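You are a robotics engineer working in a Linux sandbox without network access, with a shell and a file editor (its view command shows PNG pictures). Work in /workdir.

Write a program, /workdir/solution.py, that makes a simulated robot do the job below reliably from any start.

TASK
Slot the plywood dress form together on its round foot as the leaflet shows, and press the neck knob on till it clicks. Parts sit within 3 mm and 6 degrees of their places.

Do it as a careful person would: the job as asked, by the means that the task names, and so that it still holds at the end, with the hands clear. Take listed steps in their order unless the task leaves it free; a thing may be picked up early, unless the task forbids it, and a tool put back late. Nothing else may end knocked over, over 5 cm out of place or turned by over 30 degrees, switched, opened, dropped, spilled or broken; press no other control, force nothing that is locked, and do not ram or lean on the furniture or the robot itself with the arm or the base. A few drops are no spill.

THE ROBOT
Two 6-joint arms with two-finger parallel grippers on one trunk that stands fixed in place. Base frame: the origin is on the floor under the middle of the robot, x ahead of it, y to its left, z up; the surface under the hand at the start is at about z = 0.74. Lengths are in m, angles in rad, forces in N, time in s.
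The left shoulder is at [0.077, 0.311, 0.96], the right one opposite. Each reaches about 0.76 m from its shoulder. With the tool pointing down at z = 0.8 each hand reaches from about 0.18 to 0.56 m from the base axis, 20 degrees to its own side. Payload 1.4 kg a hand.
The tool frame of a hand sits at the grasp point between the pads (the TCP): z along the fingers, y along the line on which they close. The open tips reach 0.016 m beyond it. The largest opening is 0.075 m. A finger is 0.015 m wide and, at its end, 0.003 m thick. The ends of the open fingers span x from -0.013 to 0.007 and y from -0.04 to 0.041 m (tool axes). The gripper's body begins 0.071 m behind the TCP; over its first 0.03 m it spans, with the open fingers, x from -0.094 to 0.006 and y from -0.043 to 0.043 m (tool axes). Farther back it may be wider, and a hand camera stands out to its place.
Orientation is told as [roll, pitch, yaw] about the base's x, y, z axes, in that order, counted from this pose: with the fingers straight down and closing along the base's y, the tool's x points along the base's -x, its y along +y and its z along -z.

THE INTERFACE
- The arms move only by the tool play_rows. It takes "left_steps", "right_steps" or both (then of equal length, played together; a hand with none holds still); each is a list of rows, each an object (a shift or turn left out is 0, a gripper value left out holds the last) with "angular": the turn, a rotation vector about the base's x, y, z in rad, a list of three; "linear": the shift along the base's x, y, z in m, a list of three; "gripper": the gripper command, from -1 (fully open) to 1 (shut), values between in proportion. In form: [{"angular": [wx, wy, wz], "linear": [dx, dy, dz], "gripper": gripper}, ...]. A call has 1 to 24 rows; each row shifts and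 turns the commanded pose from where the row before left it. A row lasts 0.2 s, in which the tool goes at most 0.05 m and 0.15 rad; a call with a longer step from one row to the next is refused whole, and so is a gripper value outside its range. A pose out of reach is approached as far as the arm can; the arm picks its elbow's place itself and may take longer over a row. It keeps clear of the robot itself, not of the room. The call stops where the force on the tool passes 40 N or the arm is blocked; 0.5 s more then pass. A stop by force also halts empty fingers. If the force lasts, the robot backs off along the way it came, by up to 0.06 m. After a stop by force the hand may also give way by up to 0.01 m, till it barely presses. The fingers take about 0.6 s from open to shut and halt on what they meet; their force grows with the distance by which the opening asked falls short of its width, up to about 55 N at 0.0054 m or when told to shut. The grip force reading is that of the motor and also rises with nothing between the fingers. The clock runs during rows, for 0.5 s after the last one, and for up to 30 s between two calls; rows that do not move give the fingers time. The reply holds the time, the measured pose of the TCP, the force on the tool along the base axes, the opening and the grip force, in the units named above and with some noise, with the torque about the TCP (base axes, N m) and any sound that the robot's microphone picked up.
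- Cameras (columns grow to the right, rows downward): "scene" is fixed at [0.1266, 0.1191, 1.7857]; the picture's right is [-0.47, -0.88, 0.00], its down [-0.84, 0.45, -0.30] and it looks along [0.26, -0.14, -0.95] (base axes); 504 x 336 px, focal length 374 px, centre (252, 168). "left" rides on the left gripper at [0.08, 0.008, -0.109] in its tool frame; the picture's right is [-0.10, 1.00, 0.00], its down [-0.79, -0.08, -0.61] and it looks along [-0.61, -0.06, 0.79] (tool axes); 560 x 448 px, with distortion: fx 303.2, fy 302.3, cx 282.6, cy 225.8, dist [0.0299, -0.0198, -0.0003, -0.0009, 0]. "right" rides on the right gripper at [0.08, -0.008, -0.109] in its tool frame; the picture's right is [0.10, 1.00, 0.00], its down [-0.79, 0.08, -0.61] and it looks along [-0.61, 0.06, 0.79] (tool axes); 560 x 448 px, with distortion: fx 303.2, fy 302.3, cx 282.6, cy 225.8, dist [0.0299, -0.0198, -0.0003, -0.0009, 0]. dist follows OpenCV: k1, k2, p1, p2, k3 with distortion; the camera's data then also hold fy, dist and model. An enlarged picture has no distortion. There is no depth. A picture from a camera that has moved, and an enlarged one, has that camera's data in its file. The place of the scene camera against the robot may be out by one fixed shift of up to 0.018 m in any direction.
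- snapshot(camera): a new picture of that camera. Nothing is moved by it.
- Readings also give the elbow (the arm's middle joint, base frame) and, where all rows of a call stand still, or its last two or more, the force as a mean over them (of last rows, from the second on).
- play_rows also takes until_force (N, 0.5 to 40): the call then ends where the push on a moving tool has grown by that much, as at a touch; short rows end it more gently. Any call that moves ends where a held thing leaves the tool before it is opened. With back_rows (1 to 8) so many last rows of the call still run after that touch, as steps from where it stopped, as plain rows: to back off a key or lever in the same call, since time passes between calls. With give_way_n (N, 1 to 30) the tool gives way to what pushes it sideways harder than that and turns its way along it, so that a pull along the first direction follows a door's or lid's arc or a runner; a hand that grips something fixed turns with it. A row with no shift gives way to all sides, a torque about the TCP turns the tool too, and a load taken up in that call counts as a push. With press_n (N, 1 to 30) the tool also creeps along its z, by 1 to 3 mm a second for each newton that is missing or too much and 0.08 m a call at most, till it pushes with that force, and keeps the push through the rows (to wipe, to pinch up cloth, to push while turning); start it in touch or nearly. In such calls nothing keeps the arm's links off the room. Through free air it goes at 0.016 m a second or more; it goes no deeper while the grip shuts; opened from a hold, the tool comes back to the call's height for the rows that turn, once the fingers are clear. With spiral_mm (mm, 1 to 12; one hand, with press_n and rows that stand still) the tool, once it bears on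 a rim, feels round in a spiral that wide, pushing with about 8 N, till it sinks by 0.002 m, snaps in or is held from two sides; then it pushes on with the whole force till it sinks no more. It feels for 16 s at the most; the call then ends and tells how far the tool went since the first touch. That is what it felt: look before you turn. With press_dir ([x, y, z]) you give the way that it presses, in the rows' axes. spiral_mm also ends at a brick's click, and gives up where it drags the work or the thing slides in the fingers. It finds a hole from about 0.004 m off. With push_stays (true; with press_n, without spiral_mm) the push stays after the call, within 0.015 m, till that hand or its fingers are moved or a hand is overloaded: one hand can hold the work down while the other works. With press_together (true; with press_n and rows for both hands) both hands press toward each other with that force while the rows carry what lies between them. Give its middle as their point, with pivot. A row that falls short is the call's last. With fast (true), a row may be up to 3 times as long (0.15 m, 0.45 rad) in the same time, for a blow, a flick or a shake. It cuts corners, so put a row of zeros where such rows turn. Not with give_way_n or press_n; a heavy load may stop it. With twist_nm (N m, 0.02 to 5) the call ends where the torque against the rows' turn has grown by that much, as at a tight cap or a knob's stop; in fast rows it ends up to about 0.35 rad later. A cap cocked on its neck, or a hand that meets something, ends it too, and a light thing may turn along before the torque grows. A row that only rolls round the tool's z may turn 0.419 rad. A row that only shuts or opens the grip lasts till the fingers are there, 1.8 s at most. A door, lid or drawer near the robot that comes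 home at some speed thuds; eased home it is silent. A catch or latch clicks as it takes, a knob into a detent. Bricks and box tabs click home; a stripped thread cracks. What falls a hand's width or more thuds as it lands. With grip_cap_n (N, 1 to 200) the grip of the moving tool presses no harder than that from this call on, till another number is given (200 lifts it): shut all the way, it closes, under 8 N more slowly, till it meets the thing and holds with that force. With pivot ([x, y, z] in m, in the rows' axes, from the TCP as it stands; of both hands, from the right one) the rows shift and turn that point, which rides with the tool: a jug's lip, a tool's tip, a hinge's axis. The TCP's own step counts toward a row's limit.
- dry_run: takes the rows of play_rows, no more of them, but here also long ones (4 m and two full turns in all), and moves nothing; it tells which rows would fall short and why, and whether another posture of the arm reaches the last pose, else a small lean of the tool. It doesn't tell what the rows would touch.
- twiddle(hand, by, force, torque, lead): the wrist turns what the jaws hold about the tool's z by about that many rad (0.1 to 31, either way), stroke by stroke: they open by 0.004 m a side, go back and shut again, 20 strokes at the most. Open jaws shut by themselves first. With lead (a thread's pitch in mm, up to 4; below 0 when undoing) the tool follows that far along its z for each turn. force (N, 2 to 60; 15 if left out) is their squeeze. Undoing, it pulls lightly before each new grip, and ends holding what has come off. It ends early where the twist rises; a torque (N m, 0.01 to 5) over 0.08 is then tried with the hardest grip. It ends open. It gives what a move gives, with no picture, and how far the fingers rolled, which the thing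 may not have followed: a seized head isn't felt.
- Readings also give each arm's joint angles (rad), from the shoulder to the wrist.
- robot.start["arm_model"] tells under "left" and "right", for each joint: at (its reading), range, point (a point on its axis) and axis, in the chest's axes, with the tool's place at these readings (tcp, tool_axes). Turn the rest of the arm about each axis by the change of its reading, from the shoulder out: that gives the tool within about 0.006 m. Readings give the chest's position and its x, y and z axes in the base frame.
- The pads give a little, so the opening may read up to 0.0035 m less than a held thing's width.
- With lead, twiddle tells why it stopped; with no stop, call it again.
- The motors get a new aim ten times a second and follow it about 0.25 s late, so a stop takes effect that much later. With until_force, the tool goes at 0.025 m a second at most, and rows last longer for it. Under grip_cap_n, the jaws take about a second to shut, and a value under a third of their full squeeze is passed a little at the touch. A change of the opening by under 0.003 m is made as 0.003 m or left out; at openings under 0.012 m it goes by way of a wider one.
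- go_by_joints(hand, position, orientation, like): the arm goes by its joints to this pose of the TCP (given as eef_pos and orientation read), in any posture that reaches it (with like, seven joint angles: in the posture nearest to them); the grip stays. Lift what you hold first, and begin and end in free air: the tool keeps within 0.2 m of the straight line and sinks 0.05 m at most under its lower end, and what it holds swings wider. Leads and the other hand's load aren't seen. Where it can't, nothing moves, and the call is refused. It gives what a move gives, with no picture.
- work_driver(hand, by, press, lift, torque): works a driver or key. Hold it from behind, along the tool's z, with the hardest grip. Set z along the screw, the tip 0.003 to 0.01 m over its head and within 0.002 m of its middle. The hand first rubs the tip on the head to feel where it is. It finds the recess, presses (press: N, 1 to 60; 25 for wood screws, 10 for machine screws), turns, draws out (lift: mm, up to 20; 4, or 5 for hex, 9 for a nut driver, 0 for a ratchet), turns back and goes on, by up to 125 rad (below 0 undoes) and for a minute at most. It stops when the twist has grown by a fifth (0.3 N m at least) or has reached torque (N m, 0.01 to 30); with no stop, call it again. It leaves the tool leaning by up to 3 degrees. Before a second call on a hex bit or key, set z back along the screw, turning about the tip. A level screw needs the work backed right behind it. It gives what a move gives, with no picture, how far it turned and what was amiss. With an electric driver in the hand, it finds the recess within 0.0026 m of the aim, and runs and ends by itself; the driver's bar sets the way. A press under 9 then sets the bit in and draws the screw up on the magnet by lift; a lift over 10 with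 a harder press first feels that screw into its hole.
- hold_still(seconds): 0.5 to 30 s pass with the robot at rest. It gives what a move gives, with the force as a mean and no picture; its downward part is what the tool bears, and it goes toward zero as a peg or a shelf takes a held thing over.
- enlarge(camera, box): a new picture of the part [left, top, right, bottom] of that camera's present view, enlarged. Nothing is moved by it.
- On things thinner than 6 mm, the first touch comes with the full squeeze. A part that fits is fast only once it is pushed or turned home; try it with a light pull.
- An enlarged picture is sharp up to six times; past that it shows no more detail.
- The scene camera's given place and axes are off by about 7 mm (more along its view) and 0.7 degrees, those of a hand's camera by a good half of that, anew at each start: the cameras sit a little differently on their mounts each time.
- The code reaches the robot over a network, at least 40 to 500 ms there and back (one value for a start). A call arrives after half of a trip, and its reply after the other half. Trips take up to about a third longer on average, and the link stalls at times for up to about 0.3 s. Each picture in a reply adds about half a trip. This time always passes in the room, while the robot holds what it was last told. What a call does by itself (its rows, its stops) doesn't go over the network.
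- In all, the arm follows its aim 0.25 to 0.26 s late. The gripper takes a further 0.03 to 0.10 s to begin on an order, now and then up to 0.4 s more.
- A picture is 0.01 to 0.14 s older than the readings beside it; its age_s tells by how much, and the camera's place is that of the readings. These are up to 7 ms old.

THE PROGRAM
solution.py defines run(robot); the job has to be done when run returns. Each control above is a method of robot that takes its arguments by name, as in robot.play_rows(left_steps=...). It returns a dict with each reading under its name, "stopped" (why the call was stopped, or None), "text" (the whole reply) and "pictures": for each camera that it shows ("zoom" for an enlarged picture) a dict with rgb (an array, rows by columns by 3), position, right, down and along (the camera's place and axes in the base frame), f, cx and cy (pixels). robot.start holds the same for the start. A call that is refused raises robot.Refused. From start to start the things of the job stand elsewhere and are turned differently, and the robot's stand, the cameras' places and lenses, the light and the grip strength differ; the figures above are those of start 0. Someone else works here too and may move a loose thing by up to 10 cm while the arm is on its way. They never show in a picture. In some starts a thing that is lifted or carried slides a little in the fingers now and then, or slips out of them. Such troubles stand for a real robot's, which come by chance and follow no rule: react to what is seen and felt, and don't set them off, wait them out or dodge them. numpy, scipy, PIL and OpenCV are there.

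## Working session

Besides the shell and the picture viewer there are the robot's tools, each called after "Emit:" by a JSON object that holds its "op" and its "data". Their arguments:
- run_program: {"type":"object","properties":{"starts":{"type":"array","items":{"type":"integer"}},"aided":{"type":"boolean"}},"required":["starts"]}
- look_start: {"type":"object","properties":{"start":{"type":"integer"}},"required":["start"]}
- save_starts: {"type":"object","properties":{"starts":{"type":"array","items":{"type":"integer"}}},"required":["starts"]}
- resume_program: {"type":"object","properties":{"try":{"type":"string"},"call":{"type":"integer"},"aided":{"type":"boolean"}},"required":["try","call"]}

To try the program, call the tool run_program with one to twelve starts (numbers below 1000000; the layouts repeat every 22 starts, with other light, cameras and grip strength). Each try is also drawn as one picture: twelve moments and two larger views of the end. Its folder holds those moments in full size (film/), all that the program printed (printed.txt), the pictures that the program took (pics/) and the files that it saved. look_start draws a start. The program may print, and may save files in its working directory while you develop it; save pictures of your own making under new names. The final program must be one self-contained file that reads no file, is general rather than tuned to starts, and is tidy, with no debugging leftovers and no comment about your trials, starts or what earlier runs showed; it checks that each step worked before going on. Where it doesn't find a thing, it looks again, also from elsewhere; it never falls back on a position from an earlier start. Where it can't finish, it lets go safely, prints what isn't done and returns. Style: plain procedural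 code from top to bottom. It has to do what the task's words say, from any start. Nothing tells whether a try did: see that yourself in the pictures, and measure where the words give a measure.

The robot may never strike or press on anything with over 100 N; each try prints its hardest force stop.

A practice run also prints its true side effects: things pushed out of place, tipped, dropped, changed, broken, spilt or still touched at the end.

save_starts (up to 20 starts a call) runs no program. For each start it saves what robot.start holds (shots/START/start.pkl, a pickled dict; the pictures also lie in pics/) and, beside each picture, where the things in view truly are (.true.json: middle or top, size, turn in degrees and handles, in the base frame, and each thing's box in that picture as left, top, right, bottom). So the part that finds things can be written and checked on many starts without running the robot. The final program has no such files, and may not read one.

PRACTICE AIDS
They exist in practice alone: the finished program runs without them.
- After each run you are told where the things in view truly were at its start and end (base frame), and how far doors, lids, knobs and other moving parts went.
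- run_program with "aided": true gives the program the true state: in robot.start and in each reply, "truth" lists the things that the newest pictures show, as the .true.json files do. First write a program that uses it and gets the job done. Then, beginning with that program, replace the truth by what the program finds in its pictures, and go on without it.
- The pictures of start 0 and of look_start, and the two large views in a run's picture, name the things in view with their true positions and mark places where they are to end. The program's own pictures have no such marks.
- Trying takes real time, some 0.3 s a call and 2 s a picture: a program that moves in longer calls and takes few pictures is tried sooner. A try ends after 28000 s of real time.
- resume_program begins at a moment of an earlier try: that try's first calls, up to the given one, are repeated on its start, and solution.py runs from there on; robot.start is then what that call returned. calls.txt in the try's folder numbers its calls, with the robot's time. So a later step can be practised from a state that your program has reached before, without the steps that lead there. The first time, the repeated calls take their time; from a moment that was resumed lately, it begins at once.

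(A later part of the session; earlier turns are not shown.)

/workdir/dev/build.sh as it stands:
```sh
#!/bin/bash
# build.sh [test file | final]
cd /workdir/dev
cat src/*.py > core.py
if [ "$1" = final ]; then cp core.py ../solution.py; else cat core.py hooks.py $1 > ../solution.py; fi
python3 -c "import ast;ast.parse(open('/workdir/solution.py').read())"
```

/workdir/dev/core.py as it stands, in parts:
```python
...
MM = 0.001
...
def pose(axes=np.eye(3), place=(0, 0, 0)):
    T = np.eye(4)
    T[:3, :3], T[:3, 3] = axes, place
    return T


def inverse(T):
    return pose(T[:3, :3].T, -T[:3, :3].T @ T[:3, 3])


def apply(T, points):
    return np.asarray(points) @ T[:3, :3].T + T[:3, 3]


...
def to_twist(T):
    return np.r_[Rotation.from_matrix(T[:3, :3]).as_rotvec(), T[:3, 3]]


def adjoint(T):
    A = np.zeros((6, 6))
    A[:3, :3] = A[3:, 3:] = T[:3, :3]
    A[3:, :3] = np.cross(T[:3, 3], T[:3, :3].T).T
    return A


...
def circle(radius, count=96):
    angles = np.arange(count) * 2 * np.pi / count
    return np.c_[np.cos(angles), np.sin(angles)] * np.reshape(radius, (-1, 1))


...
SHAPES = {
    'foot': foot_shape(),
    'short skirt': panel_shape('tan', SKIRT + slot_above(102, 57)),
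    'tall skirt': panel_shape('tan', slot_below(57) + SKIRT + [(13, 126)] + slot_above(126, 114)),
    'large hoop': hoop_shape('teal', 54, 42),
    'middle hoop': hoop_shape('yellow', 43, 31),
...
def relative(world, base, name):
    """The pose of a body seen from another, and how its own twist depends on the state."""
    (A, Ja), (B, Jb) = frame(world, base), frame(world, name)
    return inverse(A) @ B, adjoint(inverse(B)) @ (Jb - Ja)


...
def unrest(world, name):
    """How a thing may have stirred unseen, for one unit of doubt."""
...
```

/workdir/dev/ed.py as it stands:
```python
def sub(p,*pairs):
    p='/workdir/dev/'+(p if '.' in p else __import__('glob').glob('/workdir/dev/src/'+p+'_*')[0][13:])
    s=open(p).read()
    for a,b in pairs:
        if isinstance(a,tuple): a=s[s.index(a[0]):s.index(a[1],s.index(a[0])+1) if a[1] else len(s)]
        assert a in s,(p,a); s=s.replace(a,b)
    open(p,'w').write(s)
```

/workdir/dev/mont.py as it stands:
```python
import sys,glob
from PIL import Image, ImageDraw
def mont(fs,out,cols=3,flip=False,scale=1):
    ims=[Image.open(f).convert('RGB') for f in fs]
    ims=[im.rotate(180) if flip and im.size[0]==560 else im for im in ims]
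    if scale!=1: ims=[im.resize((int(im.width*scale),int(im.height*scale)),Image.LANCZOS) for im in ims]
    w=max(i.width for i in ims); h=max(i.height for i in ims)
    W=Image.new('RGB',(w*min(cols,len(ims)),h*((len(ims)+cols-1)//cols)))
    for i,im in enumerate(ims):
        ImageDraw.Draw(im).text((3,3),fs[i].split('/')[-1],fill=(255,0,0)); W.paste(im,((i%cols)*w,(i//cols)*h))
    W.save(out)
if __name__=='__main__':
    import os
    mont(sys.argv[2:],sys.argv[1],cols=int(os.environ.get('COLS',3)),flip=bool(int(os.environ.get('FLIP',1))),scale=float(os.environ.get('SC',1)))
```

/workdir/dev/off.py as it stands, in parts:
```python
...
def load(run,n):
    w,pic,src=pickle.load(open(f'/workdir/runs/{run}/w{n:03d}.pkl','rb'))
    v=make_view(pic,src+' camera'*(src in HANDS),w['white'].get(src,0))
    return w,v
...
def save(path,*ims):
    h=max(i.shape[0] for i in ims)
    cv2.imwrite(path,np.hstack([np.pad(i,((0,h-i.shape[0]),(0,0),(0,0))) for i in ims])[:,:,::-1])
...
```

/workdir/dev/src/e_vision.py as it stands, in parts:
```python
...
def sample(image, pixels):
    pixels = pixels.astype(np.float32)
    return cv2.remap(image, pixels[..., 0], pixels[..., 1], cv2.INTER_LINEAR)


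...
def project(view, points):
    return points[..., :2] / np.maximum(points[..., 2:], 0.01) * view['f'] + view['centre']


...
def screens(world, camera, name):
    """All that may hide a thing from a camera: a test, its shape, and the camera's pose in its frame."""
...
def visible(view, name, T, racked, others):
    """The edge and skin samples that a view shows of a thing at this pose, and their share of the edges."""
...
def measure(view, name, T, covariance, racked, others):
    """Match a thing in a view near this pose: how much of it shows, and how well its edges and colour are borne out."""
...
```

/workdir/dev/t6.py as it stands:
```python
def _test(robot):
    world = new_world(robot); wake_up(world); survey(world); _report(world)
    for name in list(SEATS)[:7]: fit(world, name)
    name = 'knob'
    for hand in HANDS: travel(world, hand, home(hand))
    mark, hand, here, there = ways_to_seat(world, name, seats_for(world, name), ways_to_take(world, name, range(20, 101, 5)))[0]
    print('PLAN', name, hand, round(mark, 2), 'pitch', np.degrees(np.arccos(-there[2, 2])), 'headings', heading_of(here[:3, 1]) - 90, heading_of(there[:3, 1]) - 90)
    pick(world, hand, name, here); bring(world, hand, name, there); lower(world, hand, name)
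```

View /tmp/m.png

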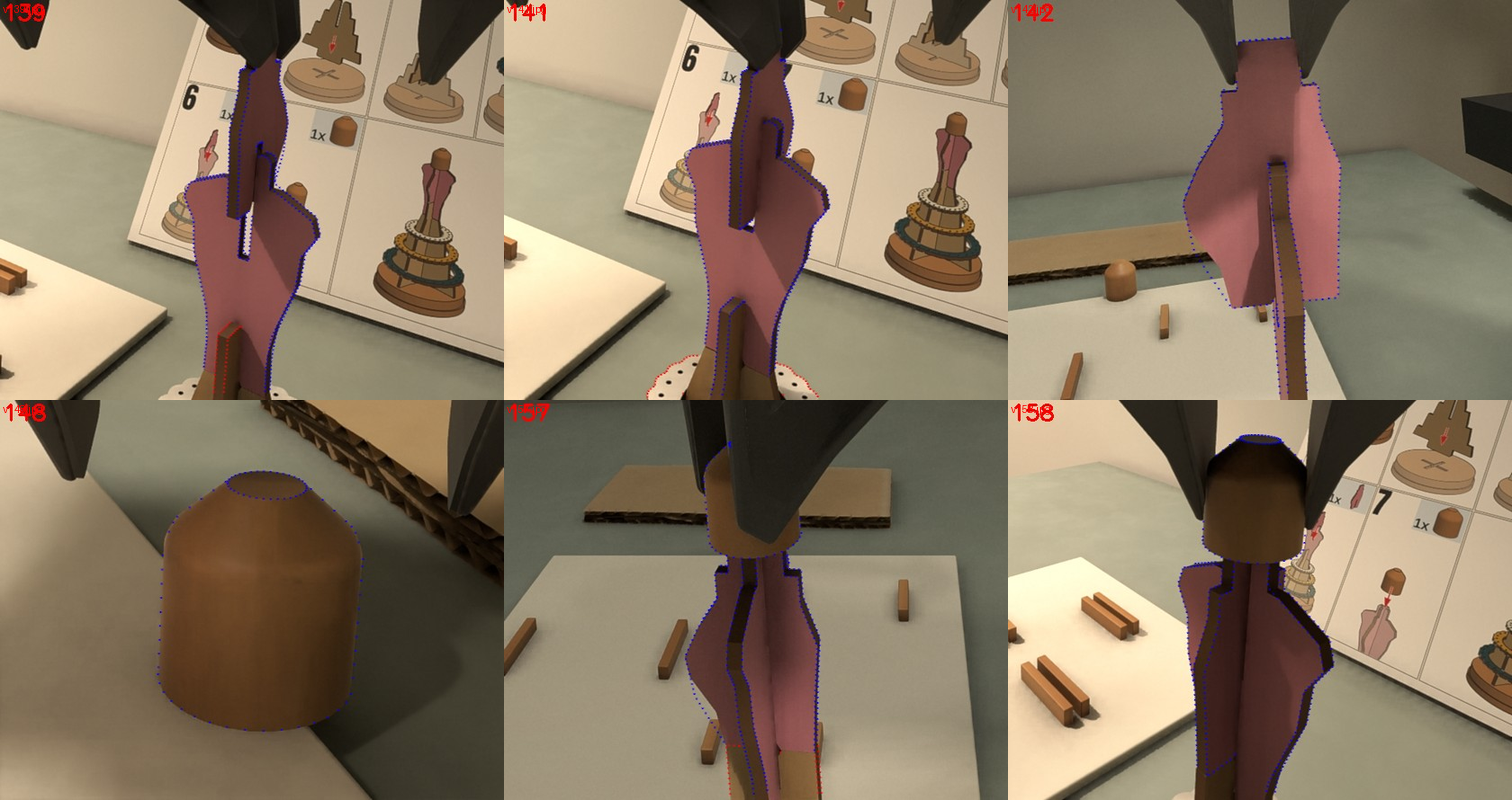

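```bash
cd /workdir; cat dev/off.py dev/show.py; awk '/PLAN wide/{p=1} /SEATED wide/{p=0} p' runs/015_start0/printed.txt | cut -c1-140 | sed -n '28,90p'
```

```text
# offline helpers
import pickle,sys,time,types,os,glob
sys.path.insert(0,'/workdir/dev'); import core as S
from core import *
np.set_printoptions(precision=2, suppress=True, linewidth=200)
def load(run,n):
    w,pic,src=pickle.load(open(f'/workdir/runs/{run}/w{n:03d}.pkl','rb'))
    v=make_view(pic,src+' camera'*(src in HANDS),w['white'].get(src,0))
    return w,v
def draw(v,items,scale=2,flip=True,crop=None):
    im=cv2.resize(v['rgb'],None,fx=scale,fy=scale,interpolation=cv2.INTER_CUBIC)
    for pts,col in items:
        for u,vv in (project(v,pts)+0.5)*scale-0.5: cv2.circle(im,(int(u*16),int(vv*16)),12,col,-1,cv2.LINE_AA,4)
    if crop is not None:
        c=(project(v,crop)*scale); a=np.maximum(c.min(0).astype(int)-30,0); b=c.max(0).astype(int)+30
        im=im[a[1]:b[1],a[0]:b[0]]
    return im[::-1,::-1] if flip else im
def save(path,*ims):
    h=max(i.shape[0] for i in ims)
    cv2.imwrite(path,np.hstack([np.pad(i,((0,h-i.shape[0]),(0,0),(0,0))) for i in ims])[:,:,::-1])
def edge_score(v,name,T,racked,others,sel=None):
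    """mean closeness of model edges to picture edges after a pose fit"""
    E=visible(v,name,T,racked,others)[0]
    if len(E)<20: return 0,T
    cov=about(np.eye(4),middle_of(name),(2,2,2,3,3,3))
    seen,_,sup=fit_edges(v,E,T,np.zeros(6),cov)
    P=apply(seen,E[:,:3]); fin=max(0.8,0.22*MM*v['f']/P[:,2].mean())
    off,sure=edge_offsets(v,project(v,P),edge_normals(seen,E)[0],fin)
    return np.mean(sure*np.exp(-0.5*(off/fin/0.7)**2)),seen
def refit(name,make,p,steps,cases,rounds=3):
    p=dict(p)
    def sc(q,upd=False):
        SHAPES[name]=make(**q); r=[edge_score(c[0],name,*c[1:]) for c in cases]
        if upd:
            for c,x in zip(cases,r): c[1]=x[1]
        return np.mean([x[0] for x in r])
    best=sc(p,True); print('start',best)
    for it in range(rounds):
        for k,s in steps.items():
            s=s/2**it
            for d in (s,-s):
                moved=False
                while True:
                    q={**p,k:p[k]+d}; x=sc(q)
                    if x<=best: break
                    p,best,moved=q,x,True
                if moved: break
        best=sc(p,True); print(round(best,3),{k:round(x,2) for k,x in p.items()})
    return p
import sys; sys.path.insert(0,'/workdir/dev')
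from off import *
run=sys.argv[1]; sc=float(sys.argv[2]); names=sys.argv[3].split(','); ims=[]
for n in map(int,sys.argv[4:]):
    w,v=load(run,n); it=[]
    for name in names:
        T,D=relative(w,v['camera'],name); o=screens(w,v['camera'],name)
        m=measure(v,name,T,D@(w['P']+9*unrest(w,name))@D.T,name in w['racked'],o)
        if 'pose' not in m: continue
        E=visible(v,name,m['pose'],name in w['racked'],o)[0]
        it.append((apply(m['pose'],E[:,:3]),(0,0,255)))
        print(n,name,round(m['support'],2),'sd',np.degrees(np.sqrt(np.diag(m['noise'])[:3])),np.sqrt(np.diag(m['noise'])[3:])*1000)
    ims.append(draw(v,it,sc,crop=np.concatenate([i[0] for i in it])))
save('/tmp/a.png',*ims)
LOWER wide bodice 0 28 h 40.2 aside 2.02 angle 0.34
   play left 5 rows [ -1.27  -2.14 -12.12]  at [469.   33.5 976.8] F [1.1, 0.2, 0.6] open 0.0146   
-- view 121 right f=642 call 304 t=376
   saw  wide bodice d3 sup 0.96 col 1.00 share 0.91 off [0.12 0.01 0.16] [ 1.54  0.39 -0.36]
   saw  tall skirt d3 sup 0.88 col 0.29 share 0.30 off [-0.21  0.24  0.41] [-1.05  0.3  -0.31]
   saw  short skirt d3 sup 0.94 col 0.28 share 0.13 off [-0.09  0.21 -0.29] [-0.21 -0.12 -0.08]
   saw  middle hoop d3 sup 1.10 col 0.93 share 0.26 off [ 0.09 -0.07  0.03] [-0.21  0.11  0.19]
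   saw  small hoop d3 sup 0.94 col 0.81 share 0.75 off [-0.03 -0.18 -0.05] [0.03 0.11 0.03]
-- view 122 left f=631 call 305 t=377
   saw  wide bodice d3 sup 0.93 col 1.00 share 0.93 off [-0.05  0.1  -0.03] [-0.16  0.12  0.09]
   MISS tall skirt d3 sup 0.62 col 1.00 share 0.14 off [-2.24 -0.81 -0.23] [-1.15 -5.56  1.09]
   MISS tall skirt d9 sup 0.22 col 1.00 share 0.14 off [-3.97 -0.    1.94] [-0.03 -9.43  0.02]
   MISS small hoop d3 sup 1.06 col 1.00 share 0.09 off [-0.1  -0.21  0.23] [-0.71 -0.    0.33]
   TRUE-ERR (part axes) [-1.58  0.93  0.61] true rel [  2.36  -1.19 110.99] tilts 0 0
LOWER wide bodice 0 28 h 28.6 aside 0.57 angle 0.28
   play left 3 rows [ -0.13  -0.4  -12.63]  at [470.1  33.8 965.5] F [2.9, -3.0, 1.0] open 0.0146   
-- view 123 right f=650 call 307 t=379
   saw  wide bodice d3 sup 0.96 col 1.00 share 0.87 off [ 0.17  0.13 -0.12] [-1.19  0.87 -0.51]
   saw  tall skirt d3 sup 0.93 col 0.24 share 0.25 off [0.23 0.14 0.62] [-0.37 -0.26  0.05]
   saw  short skirt d3 sup 0.98 col 0.28 share 0.15 off [0.02 0.09 0.16] [ 0.03 -0.03 -0.1 ]
   MISS large hoop d3 sup 1.15 col 0.93 share 0.07 off [ 0.07  0.14 -0.15] [-0.01 -0.02  0.04]
   saw  middle hoop d3 sup 1.10 col 0.93 share 0.41 off [-0.    0.07 -0.04] [-0.66  0.09  0.44]
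   saw  small hoop d3 sup 0.94 col 0.82 share 0.76 off [-0.01 -0.29  0.  ] [-0.32 -0.12  0.12]
-- view 124 left f=632 call 308 t=381
   saw  wide bodice d3 sup 0.94 col 1.00 share 0.91 off [-0.07  0.09  0.02] [-0.13  0.1   0.12]
   MISS tall skirt d3 sup 0.93 col 1.00 share 0.11 off [-0.73  0.14 -2.86] [ 0.16 -1.94 -0.06]
   MISS tall skirt d9 sup 0.96 col 1.00 share 0.10 off [-0.21 -0.08 -3.08] [-0.18 -0.89 -3.08]
   MISS short skirt d3 sup 0.96 col 1.00 share 0.06 off [0.23 0.03 0.19] [ 0.33 -0.33 -0.42]
   MISS small hoop d3 sup 1.12 col 0.83 share 0.14 off [-0.11  0.13  0.21] [0.5  0.01 0.18]
   TRUE-ERR (part axes) [ 0.38 -0.56 -0.08] true rel [ -0.8   -0.46 100.  ] tilts 0 0
LOWER wide bodice 1 16 h 16.9 aside 0.88 angle 0.50
-- view 125 right f=652 call 309 t=382
   saw  wide bodice d3 sup 0.96 col 1.00 share 0.87 off [ 0.1   0.07 -0.09] [-0.7   0.44  0.12]
   saw  tall skirt d3 sup 0.94 col 0.21 share 0.25 off [-0.16  0.24  0.42] [-0.44 -0.5   0.07]
   saw  short skirt d3 sup 0.97 col 0.24 share 0.15 off [0.12 0.1  0.44] [ 0.28  0.   -0.13]
   MISS large hoop d3 sup 1.15 col 0.95 share 0.07 off [-0.16  0.12 -0.19] [-0.15  0.18  0.14]
   saw  middle hoop d3 sup 1.09 col 0.93 share 0.42 off [-0.04  0.14 -0.12] [-0.5   0.04  0.41]
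   saw  small hoop d3 sup 0.91 col 0.81 share 0.75 off [-0.07 -0.13 -0.05] [-0.35 -0.1   0.24]
-- view 126 left f=632 call 310 t=384
   saw  wide bodice d3 sup 0.94 col 1.00 share 0.89 off [-0.07  0.06  0.03] [-0.05  0.1   0.11]
   MISS tall skirt d3 sup 0.94 col 1.00 share 0.11 off [-0.89  0.03 -2.89] [ 0.01 -2.31  0.21]
   MISS tall skirt d9 sup 0.97 col 1.00 share 0.11 off [-1.65  0.19 -2.17] [ 0.58 -3.8   0.93]
   MISS short skirt d3 sup 0.96 col 1.00 share 0.06 off [0.17 0.03 0.23] [ 0.26 -0.23 -0.34]
   MISS small hoop d3 sup 1.12 col 0.83 share 0.14 off [-0.11  0.12  0.33] [0.26 0.12 0.25]
   TRUE-ERR (part axes) [ 0.31 -0.4  -0.13] true rel [ -0.84  -0.43 100.  ] tilts 0 0
LOWER wide bodice 1 16 h 16.9 aside 0.69 angle 0.54
   play left 4 rows [ -0.6   -0.99 -17.73]  at [468.4  32.5 950.5] F [4.8, -3.2, 1.2] open 0.0146   
-- view 127 right f=652 call 312 t=386
   saw  wide bodice d3 sup 0.97 col 1.00 share 0.78 off [0.04 0.01 0.06] [ 1.28 -0.48 -0.43]
   saw  tall skirt d3 sup 0.94 col 0.18 share 0.25 off [-0.16  0.15  0.81] [-0.26 -0.23  0.2 ]
   saw  short skirt d3 sup 0.93 col 0.32 share 0.14 off [-0.16  0.08 -0.29] [-0.46 -0.06  0.12]
   saw  large hoop d3 sup 1.12 col 0.85 share 0.20 off [ 0.42  0.34 -0.08] [-0.57  0.2   0.3 ]
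   saw  middle hoop d3 sup 1.10 col 0.92 share 0.60 off [-0.04 -0.02  0.07] [-0.5  -0.12  0.28]
   saw  small hoop d3 sup 0.98 col 0.83 share 0.75 off [-0.13 -0.03  0.03] [ 0.   -0.16  0.03]
-- view 128 left f=632 call 313 t=388
   saw  wide bodice d3 sup 0.93 col 1.00 share 0.87 off [0.03 0.07 0.03] [-0.1   0.14  0.07]
   saw  tall skirt d3 sup 1.00 col 1.00 share 0.11 off [ 0.   -0.13  0.15] [-0.22 -0.65 -0.07]
   saw  short skirt d3 sup 0.93 col 0.87 share 0.14 off [0.1  0.05 0.19] [-0.49  0.3  -0.08]
   saw  small hoop d3 sup 1.15 col 0.64 share 0.16 off [ 0.18 -0.15  0.46] [-0.32 -0.16  0.42]
   TRUE-ERR (part axes) [-0.5   0.62  0.5 ] true rel [ 0.9  -0.67 84.  ] tilts 0 0
LOWER wide bodice 2 0 h 1.5 aside 0.49 angle 0.47
   play left 1 rows [0. 0. 0.] 0.19999999999999996 at [468.8  32.1 949.7] F [-0.2, -0.7, -0.5] open 0.0297   
   play left 6 rows [ 0.16  0.5  40.02]  at [469.1  32.4 984.6] F [-1.7, 1.7, -3.2] open 0.0297   
```

```bash
cd /workdir/runs/015_start0; FLIP=0 COLS=3 SC=0.9 python3 ../../dev/mont.py /tmp/m.png v119.jpg v120.jpg v121.jpg v122.jpg v123.jpg v124.jpg
cat > /tmp/r.py <<'EOF'
import sys; sys.path.insert(0,'/workdir/dev')
from off import *
ims=[]
for n in (134,136,142):
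    w,v=load('015_start0',n); name='narrow bodice'
    T,D=relative(w,v['camera'],name); m=measure(v,name,T,D@(w['P']+9*unrest(w,name))@D.T,name in w['racked'],screens(w,v['camera'],name))
    T=m['pose']; side=np.sign(inverse(T)[1,3])
    xs=np.arange(-28,28,0.1); zs=np.arange(68,-4,-0.1)
    P=np.dstack([np.tile(xs,(len(zs),1)),np.full((len(zs),len(xs)),2*side),np.tile(zs[:,None],(1,len(xs)))])*MM
    im=sample(v['rgb'],project(v,apply(T,P)))
    im=np.clip(im*1.4,0,255).astype(np.uint8)
    for x in range(-25,26,5):
        for z in range(0,66,5): cv2.circle(im,(int((x+28)*10),int((68-z)*10)),1 if (x%10 or z%10) else 2,(0,255,0),-1)
    for e in SHAPES[name]['edges']: cv2.circle(im,(int((e[0]*1000+28)*10),int((68-e[2]*1000)*10)),1,(0,0,255),-1)
    ims.append(im); print(n,v['camera'],m['support'],inverse(T)[:3,3])
save('/tmp/a.png',*ims)
EOF
python3 /tmp/r.py
```

```text
134 left camera 0.9117647058823529 [0.01 0.14 0.07]
136 left camera 0.9239766081871345 [0.01 0.14 0.07]
142 left camera 0.8951612903225806 [0.01 0.14 0.07]
```

View /tmp/m.png

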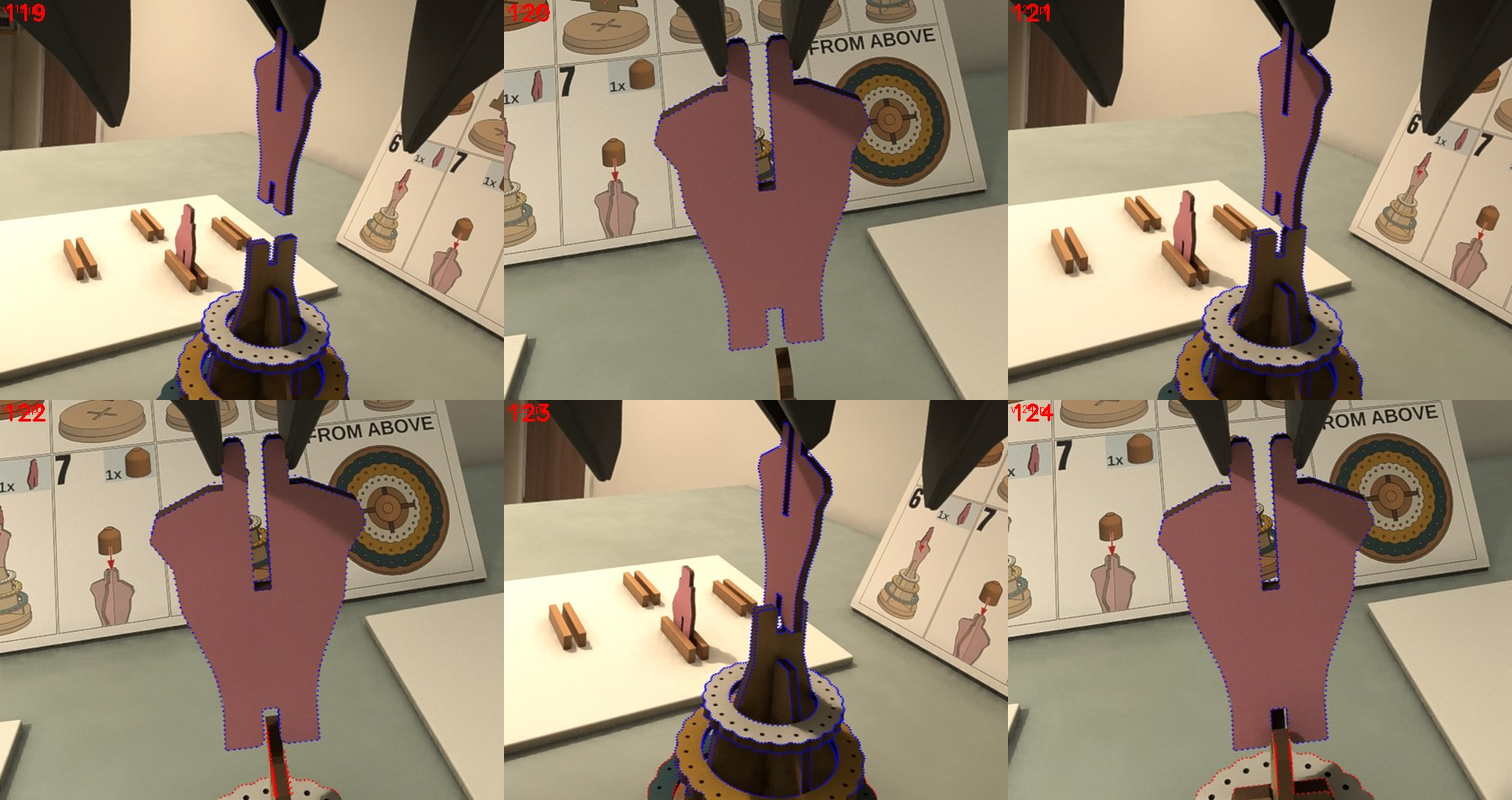

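View /tmp/a.png

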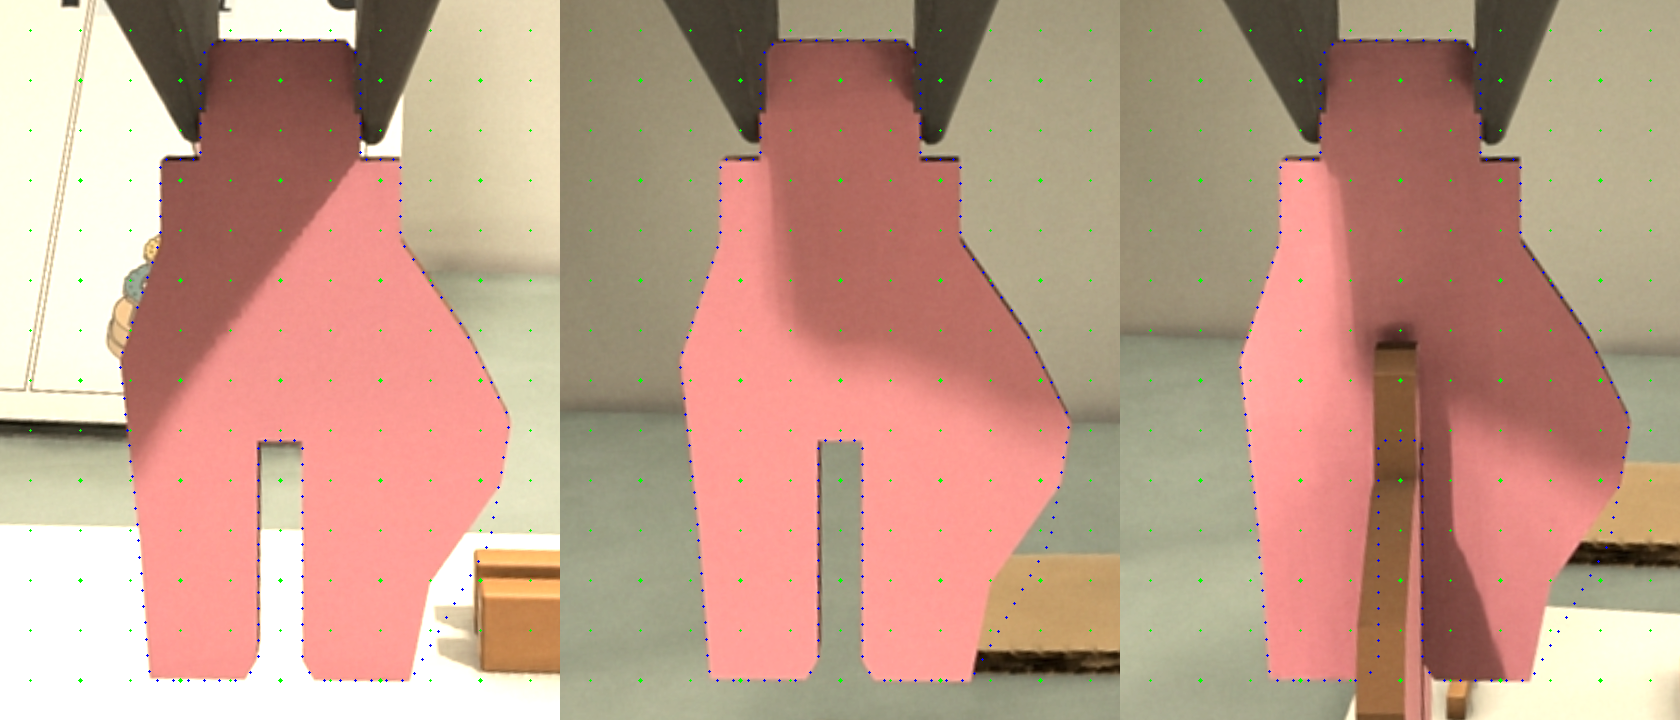

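```bash
cd /workdir/dev; python3 - <<'EOF'
from ed import sub
sub('b',("[(13, 0), (21, 14), (23, 26), (18.5, 35)]","[(13, 0), (15, 10), (22, 20), (23, 26), (18.5, 35)]"))
EOF
./build.sh t6.py; cat > /tmp/r.py <<'EOF'
import sys; sys.path.insert(0,'/workdir/dev')
from off import *
import copy
for n in (120,121,122,123,124,126,128):
    w,v=load('015_start0',n); w['robot']=None
    print(n, v['camera'])
    for name in ('wide bodice','tall skirt','small hoop'):
      for doubt in (0.5,1,3):
        T,D=relative(w,v['camera'],name); C=D@(w['P']+doubt**2*unrest(w,name))@D.T
        m=measure(v,name,T,C,False,screens(w,v['camera'],name))
        if 'pose' in m:
            e=to_twist(inverse(T)@m['pose']); 
            top=np.array([0,0,0.12*(name=='tall skirt')]); A=adjoint(pose(place=-top))
            print('  ',name,doubt,'sup %.2f share %.2f n %d'%(m['support'],m['share'],m['edges']),np.degrees(e[:3]),(A@e)[3:]*1000,'sd',np.sqrt(np.diag(A@m['noise']@A.T))[3:]*1000,'prior',np.sqrt(np.diag(A@D@w['P']@D.T@A.T))[3:]*1000)
        else: print('  ',name,doubt,len(visible(v,name,T,False,screens(w,v['camera'],name))[0]))
EOF
python3 /tmp/r.py
```

```text
120 left camera
   wide bodice 0.5 sup 0.95 share 0.95 n 274 [-0.03  0.13 -0.03] [-0.22  0.14  0.06] sd [0.22 0.87 0.56] prior [0.21 0.61 0.37]
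   wide bodice 1 sup 0.95 share 0.95 n 275 [-0.05  0.13 -0.04] [-0.21  0.14  0.07] sd [0.22 0.87 0.55] prior [0.21 0.61 0.37]
   wide bodice 3 sup 0.95 share 0.96 n 276 [-0.06  0.13 -0.04] [-0.21  0.15  0.08] sd [0.22 0.87 0.55] prior [0.21 0.61 0.37]
   tall skirt 0.5 sup 0.94 share 0.07 n 31 [-0.47 -0.01 -0.89] [-0.54 -0.51 -0.15] sd [5.17 0.34 5.17] prior [0.74 0.94 0.46]
   tall skirt 1 sup 1.00 share 0.07 n 31 [-0.74 -0.08 -1.55] [-0.68 -0.44 -0.35] sd [6.2  0.31 5.88] prior [0.74 0.94 0.46]
   tall skirt 3 31
   small hoop 0.5 0
   small hoop 1 0
   small hoop 3 0
121 right camera
   wide bodice 0.5 sup 0.95 share 0.91 n 265 [ 0.07 -0.07  0.09] [ 1.34  0.52 -0.28] sd [1.49 0.99 0.46] prior [0.99 0.76 0.52]
   wide bodice 1 sup 0.95 share 0.91 n 265 [ 0.08 -0.06  0.11] [ 1.4   0.48 -0.3 ] sd [1.49 0.99 0.46] prior [0.99 0.76 0.52]
   wide bodice 3 sup 0.96 share 0.91 n 266 [0.12 0.01 0.16] [ 1.54  0.39 -0.36] sd [1.49 0.98 0.45] prior [0.99 0.76 0.52]
   tall skirt 0.5 sup 0.90 share 0.30 n 154 [-0.06  0.03  0.25] [-0.94  0.77 -0.27] sd [1.66 2.59 1.55] prior [0.43 0.56 0.44]
   tall skirt 1 sup 0.88 share 0.30 n 155 [-0.09  0.13  0.38] [-0.87  0.86 -0.31] sd [1.78 2.75 1.64] prior [0.43 0.56 0.44]
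   tall skirt 3 sup 0.89 share 0.28 n 145 [-0.13  0.24  0.53] [-0.91  0.77 -0.27] sd [1.96 3.01 1.77] prior [0.43 0.56 0.44]
   small hoop 0.5 sup 0.95 share 0.77 n 223 [-0.04 -0.14  0.  ] [-0.1   1.2  -0.07] sd [1.83 0.27 1.19] prior [0.61 0.33 0.45]
   small hoop 1 sup 0.94 share 0.76 n 223 [-0.02 -0.17  0.03] [-0.06  1.21 -0.09] sd [1.83 0.27 1.19] prior [0.61 0.33 0.45]
   small hoop 3 sup 0.95 share 0.77 n 225 [ 0.02 -0.19  0.04] [ 0.03  1.23 -0.15] sd [1.84 0.27 1.19] prior [0.61 0.33 0.45]
122 left camera
   wide bodice 0.5 sup 0.92 share 0.93 n 274 [-0.02  0.1  -0.03] [-0.15  0.11  0.07] sd [0.22 0.87 0.56] prior [0.17 0.49 0.31]
   wide bodice 1 sup 0.93 share 0.95 n 274 [-0.04  0.1  -0.03] [-0.16  0.12  0.08] sd [0.22 0.87 0.56] prior [0.17 0.49 0.31]
   wide bodice 3 sup 0.93 share 0.93 n 282 [-0.06  0.1  -0.02] [-0.15  0.14  0.1 ] sd [0.21 0.85 0.56] prior [0.17 0.49 0.31]
   tall skirt 0.5 sup 0.87 share 0.13 n 61 [-0.06  0.03 -0.51] [-0.1  -0.66  0.07] sd [3.84 0.18 3.6 ] prior [0.65 0.82 0.42]
   tall skirt 1 sup 0.75 share 0.14 n 67 [ 0.03 -0.12 -0.49] [-0.45 -0.71 -0.06] sd [4.16 0.21 4.33] prior [0.65 0.82 0.42]
   tall skirt 3 sup 0.63 share 0.14 n 68 [-2.71 -0.95  0.48] [-3.37 -0.89  0.99] sd [8.09 0.13 6.72] prior [0.65 0.82 0.42]
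   small hoop 0.5 sup 1.06 share 0.09 n 27 [-0.01  0.    0.08] [-0.52 -0.23  0.11] sd [2.02 2.73 3.62] prior [0.96 0.55 0.43]
   small hoop 1 sup 1.06 share 0.09 n 26 [ 0.01 -0.06  0.18] [-0.57 -0.24  0.12] sd [2.27 3.11 3.92] prior [0.96 0.55 0.43]
   small hoop 3 sup 1.06 share 0.09 n 26 [-0.13 -0.26  0.29] [-0.77 -0.05  0.32] sd [2.72 3.83 4.47] prior [0.96 0.55 0.43]
123 right camera
   wide bodice 0.5 sup 0.96 share 0.87 n 254 [ 0.18  0.14 -0.04] [-0.91  0.69 -0.56] sd [1.55 1.02 0.51] prior [0.84 0.65 0.45]
   wide bodice 1 sup 0.96 share 0.87 n 252 [ 0.2   0.17 -0.06] [-1.01  0.75 -0.56] sd [1.55 1.03 0.51] prior [0.84 0.65 0.45]
   wide bodice 3 sup 0.96 share 0.88 n 255 [ 0.17  0.13 -0.12] [-1.21  0.88 -0.5 ] sd [1.54 1.02 0.51] prior [0.84 0.65 0.45]
   tall skirt 0.5 sup 0.92 share 0.26 n 134 [0.12 0.12 0.27] [ 0.2  -0.28 -0.22] sd [1.7  2.63 1.6 ] prior [0.31 0.45 0.31]
   tall skirt 1 sup 0.92 share 0.26 n 134 [0.14 0.15 0.38] [ 0.16 -0.35 -0.18] sd [1.85 2.83 1.72] prior [0.31 0.45 0.31]
   tall skirt 3 sup 0.89 share 0.27 n 139 [0.2  0.14 0.58] [-0.01 -0.61 -0.02] sd [1.92 2.91 1.77] prior [0.31 0.45 0.31]
   small hoop 0.5 sup 0.94 share 0.75 n 217 [ 0.07 -0.26  0.04] [-0.36 -0.26  0.08] sd [1.82 0.26 1.19] prior [0.49 0.12 0.33]
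   small hoop 1 sup 0.94 share 0.75 n 218 [ 0.06 -0.29  0.04] [-0.35 -0.27  0.08] sd [1.82 0.26 1.19] prior [0.49 0.12 0.33]
   small hoop 3 sup 0.93 share 0.75 n 219 [ 0.05 -0.32  0.04] [-0.34 -0.27  0.08] sd [1.82 0.26 1.19] prior [0.49 0.12 0.33]
124 left camera
   wide bodice 0.5 sup 0.94 share 0.89 n 262 [-0.04  0.09  0.02] [-0.12  0.08  0.1 ] sd [0.22 0.9  0.56] prior [0.16 0.43 0.27]
   wide bodice 1 sup 0.94 share 0.91 n 263 [-0.05  0.09  0.02] [-0.13  0.09  0.11] sd [0.22 0.89 0.56] prior [0.16 0.43 0.27]
   wide bodice 3 sup 0.94 share 0.89 n 270 [-0.07  0.08  0.04] [-0.11  0.1   0.13] sd [0.22 0.88 0.56] prior [0.16 0.43 0.27]
   tall skirt 0.5 sup 0.80 share 0.10 n 45 [0.05 0.02 0.11] [ 0.21  0.22 -0.06] sd [3.03 0.23 3.07] prior [0.6  0.75 0.4 ]
   tall skirt 1 sup 0.76 share 0.10 n 46 [0.05 0.06 0.13] [ 0.31  0.22 -0.1 ] sd [3.72 0.27 3.95] prior [0.6  0.75 0.4 ]
   tall skirt 3 sup 0.96 share 0.11 n 54 [-0.64 -0.01 -2.65] [-0.02 -0.38  0.31] sd [4.65 0.15 5.29] prior [0.6  0.75 0.4 ]
   small hoop 0.5 sup 1.12 share 0.14 n 42 [-0.02  0.04  0.32] [ 0.47 -0.08  0.16] sd [1.22 1.65 2.06] prior [0.89 0.48 0.41]
   small hoop 1 sup 1.12 share 0.14 n 42 [-0.05  0.09  0.28] [ 0.47 -0.04  0.2 ] sd [1.26 1.68 2.09] prior [0.89 0.48 0.41]
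   small hoop 3 sup 1.12 share 0.14 n 42 [-0.13  0.13  0.22] [ 0.48 -0.02  0.2 ] sd [1.28 1.7  2.11] prior [0.89 0.48 0.41]
126 left camera
   wide bodice 0.5 sup 0.94 share 0.91 n 262 [-0.03  0.07  0.01] [-0.06  0.08  0.08] sd [0.22 0.9  0.56] prior [0.16 0.4  0.24]
   wide bodice 1 sup 0.94 share 0.90 n 261 [-0.05  0.07  0.02] [-0.06  0.08  0.09] sd [0.22 0.9  0.56] prior [0.16 0.4  0.24]
   wide bodice 3 sup 0.94 share 0.91 n 262 [-0.06  0.07  0.02] [-0.06  0.09  0.1 ] sd [0.22 0.89 0.56] prior [0.16 0.4  0.24]
   tall skirt 0.5 sup 0.78 share 0.10 n 46 [0.02 0.01 0.07] [ 0.13  0.19 -0.06] sd [2.99 0.23 3.02] prior [0.56 0.7  0.37]
   tall skirt 1 sup 0.78 share 0.11 n 49 [ 0.22 -0.01 -0.13] [ 0.2   0.12 -0.21] sd [3.66 0.25 3.77] prior [0.56 0.7  0.37]
   tall skirt 3 sup 0.94 share 0.11 n 32 [-0.9   0.04 -2.88] [ 0.09 -0.46  0.19] sd [6.12 0.18 6.66] prior [0.56 0.7  0.37]
   small hoop 0.5 sup 1.12 share 0.14 n 42 [-0.03  0.04  0.39] [ 0.3  -0.02  0.14] sd [1.22 1.64 2.06] prior [0.83 0.42 0.38]
   small hoop 1 sup 1.12 share 0.14 n 42 [-0.05  0.07  0.39] [0.27 0.04 0.2 ] sd [1.26 1.68 2.08] prior [0.83 0.42 0.38]
   small hoop 3 sup 1.12 share 0.14 n 42 [-0.11  0.12  0.33] [0.25 0.11 0.27] sd [1.28 1.7  2.1 ] prior [0.83 0.42 0.38]
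128 left camera
   wide bodice 0.5 sup 0.93 share 0.87 n 251 [0.04 0.07 0.02] [-0.1   0.13  0.05] sd [0.23 0.92 0.56] prior [0.16 0.37 0.23]
   wide bodice 1 sup 0.93 share 0.87 n 251 [0.03 0.07 0.02] [-0.1   0.13  0.06] sd [0.23 0.92 0.56] prior [0.16 0.37 0.23]
   wide bodice 3 sup 0.93 share 0.87 n 251 [0.02 0.07 0.03] [-0.1   0.14  0.07] sd [0.23 0.92 0.56] prior [0.16 0.37 0.23]
   tall skirt 0.5 sup 0.98 share 0.09 n 44 [ 0.04 -0.04  0.13] [-0.33 -0.68  0.08] sd [3.65 0.45 3.58] prior [0.54 0.68 0.38]
   tall skirt 1 sup 0.98 share 0.09 n 44 [ 0.03 -0.07  0.19] [-0.35 -0.67  0.  ] sd [3.96 0.53 4.14] prior [0.54 0.68 0.38]
   tall skirt 3 sup 1.00 share 0.09 n 44 [-0.05 -0.13  0.13] [-0.49 -0.67  0.06] sd [4.21 0.55 4.9 ] prior [0.54 0.68 0.38]
   small hoop 0.5 sup 1.15 share 0.17 n 49 [ 0.06 -0.06  0.43] [-1.21 -0.41  0.51] sd [0.7  1.02 1.24] prior [0.81 0.4  0.39]
   small hoop 1 sup 1.15 share 0.17 n 49 [ 0.07 -0.12  0.49] [-1.25 -0.38  0.55] sd [0.7  1.03 1.25] prior [0.81 0.4  0.39]
   small hoop 3 sup 1.15 share 0.17 n 49 [ 0.08 -0.03  0.44] [-1.3  -0.28  0.66] sd [0.7  1.   1.22] prior [0.81 0.4  0.39]
```

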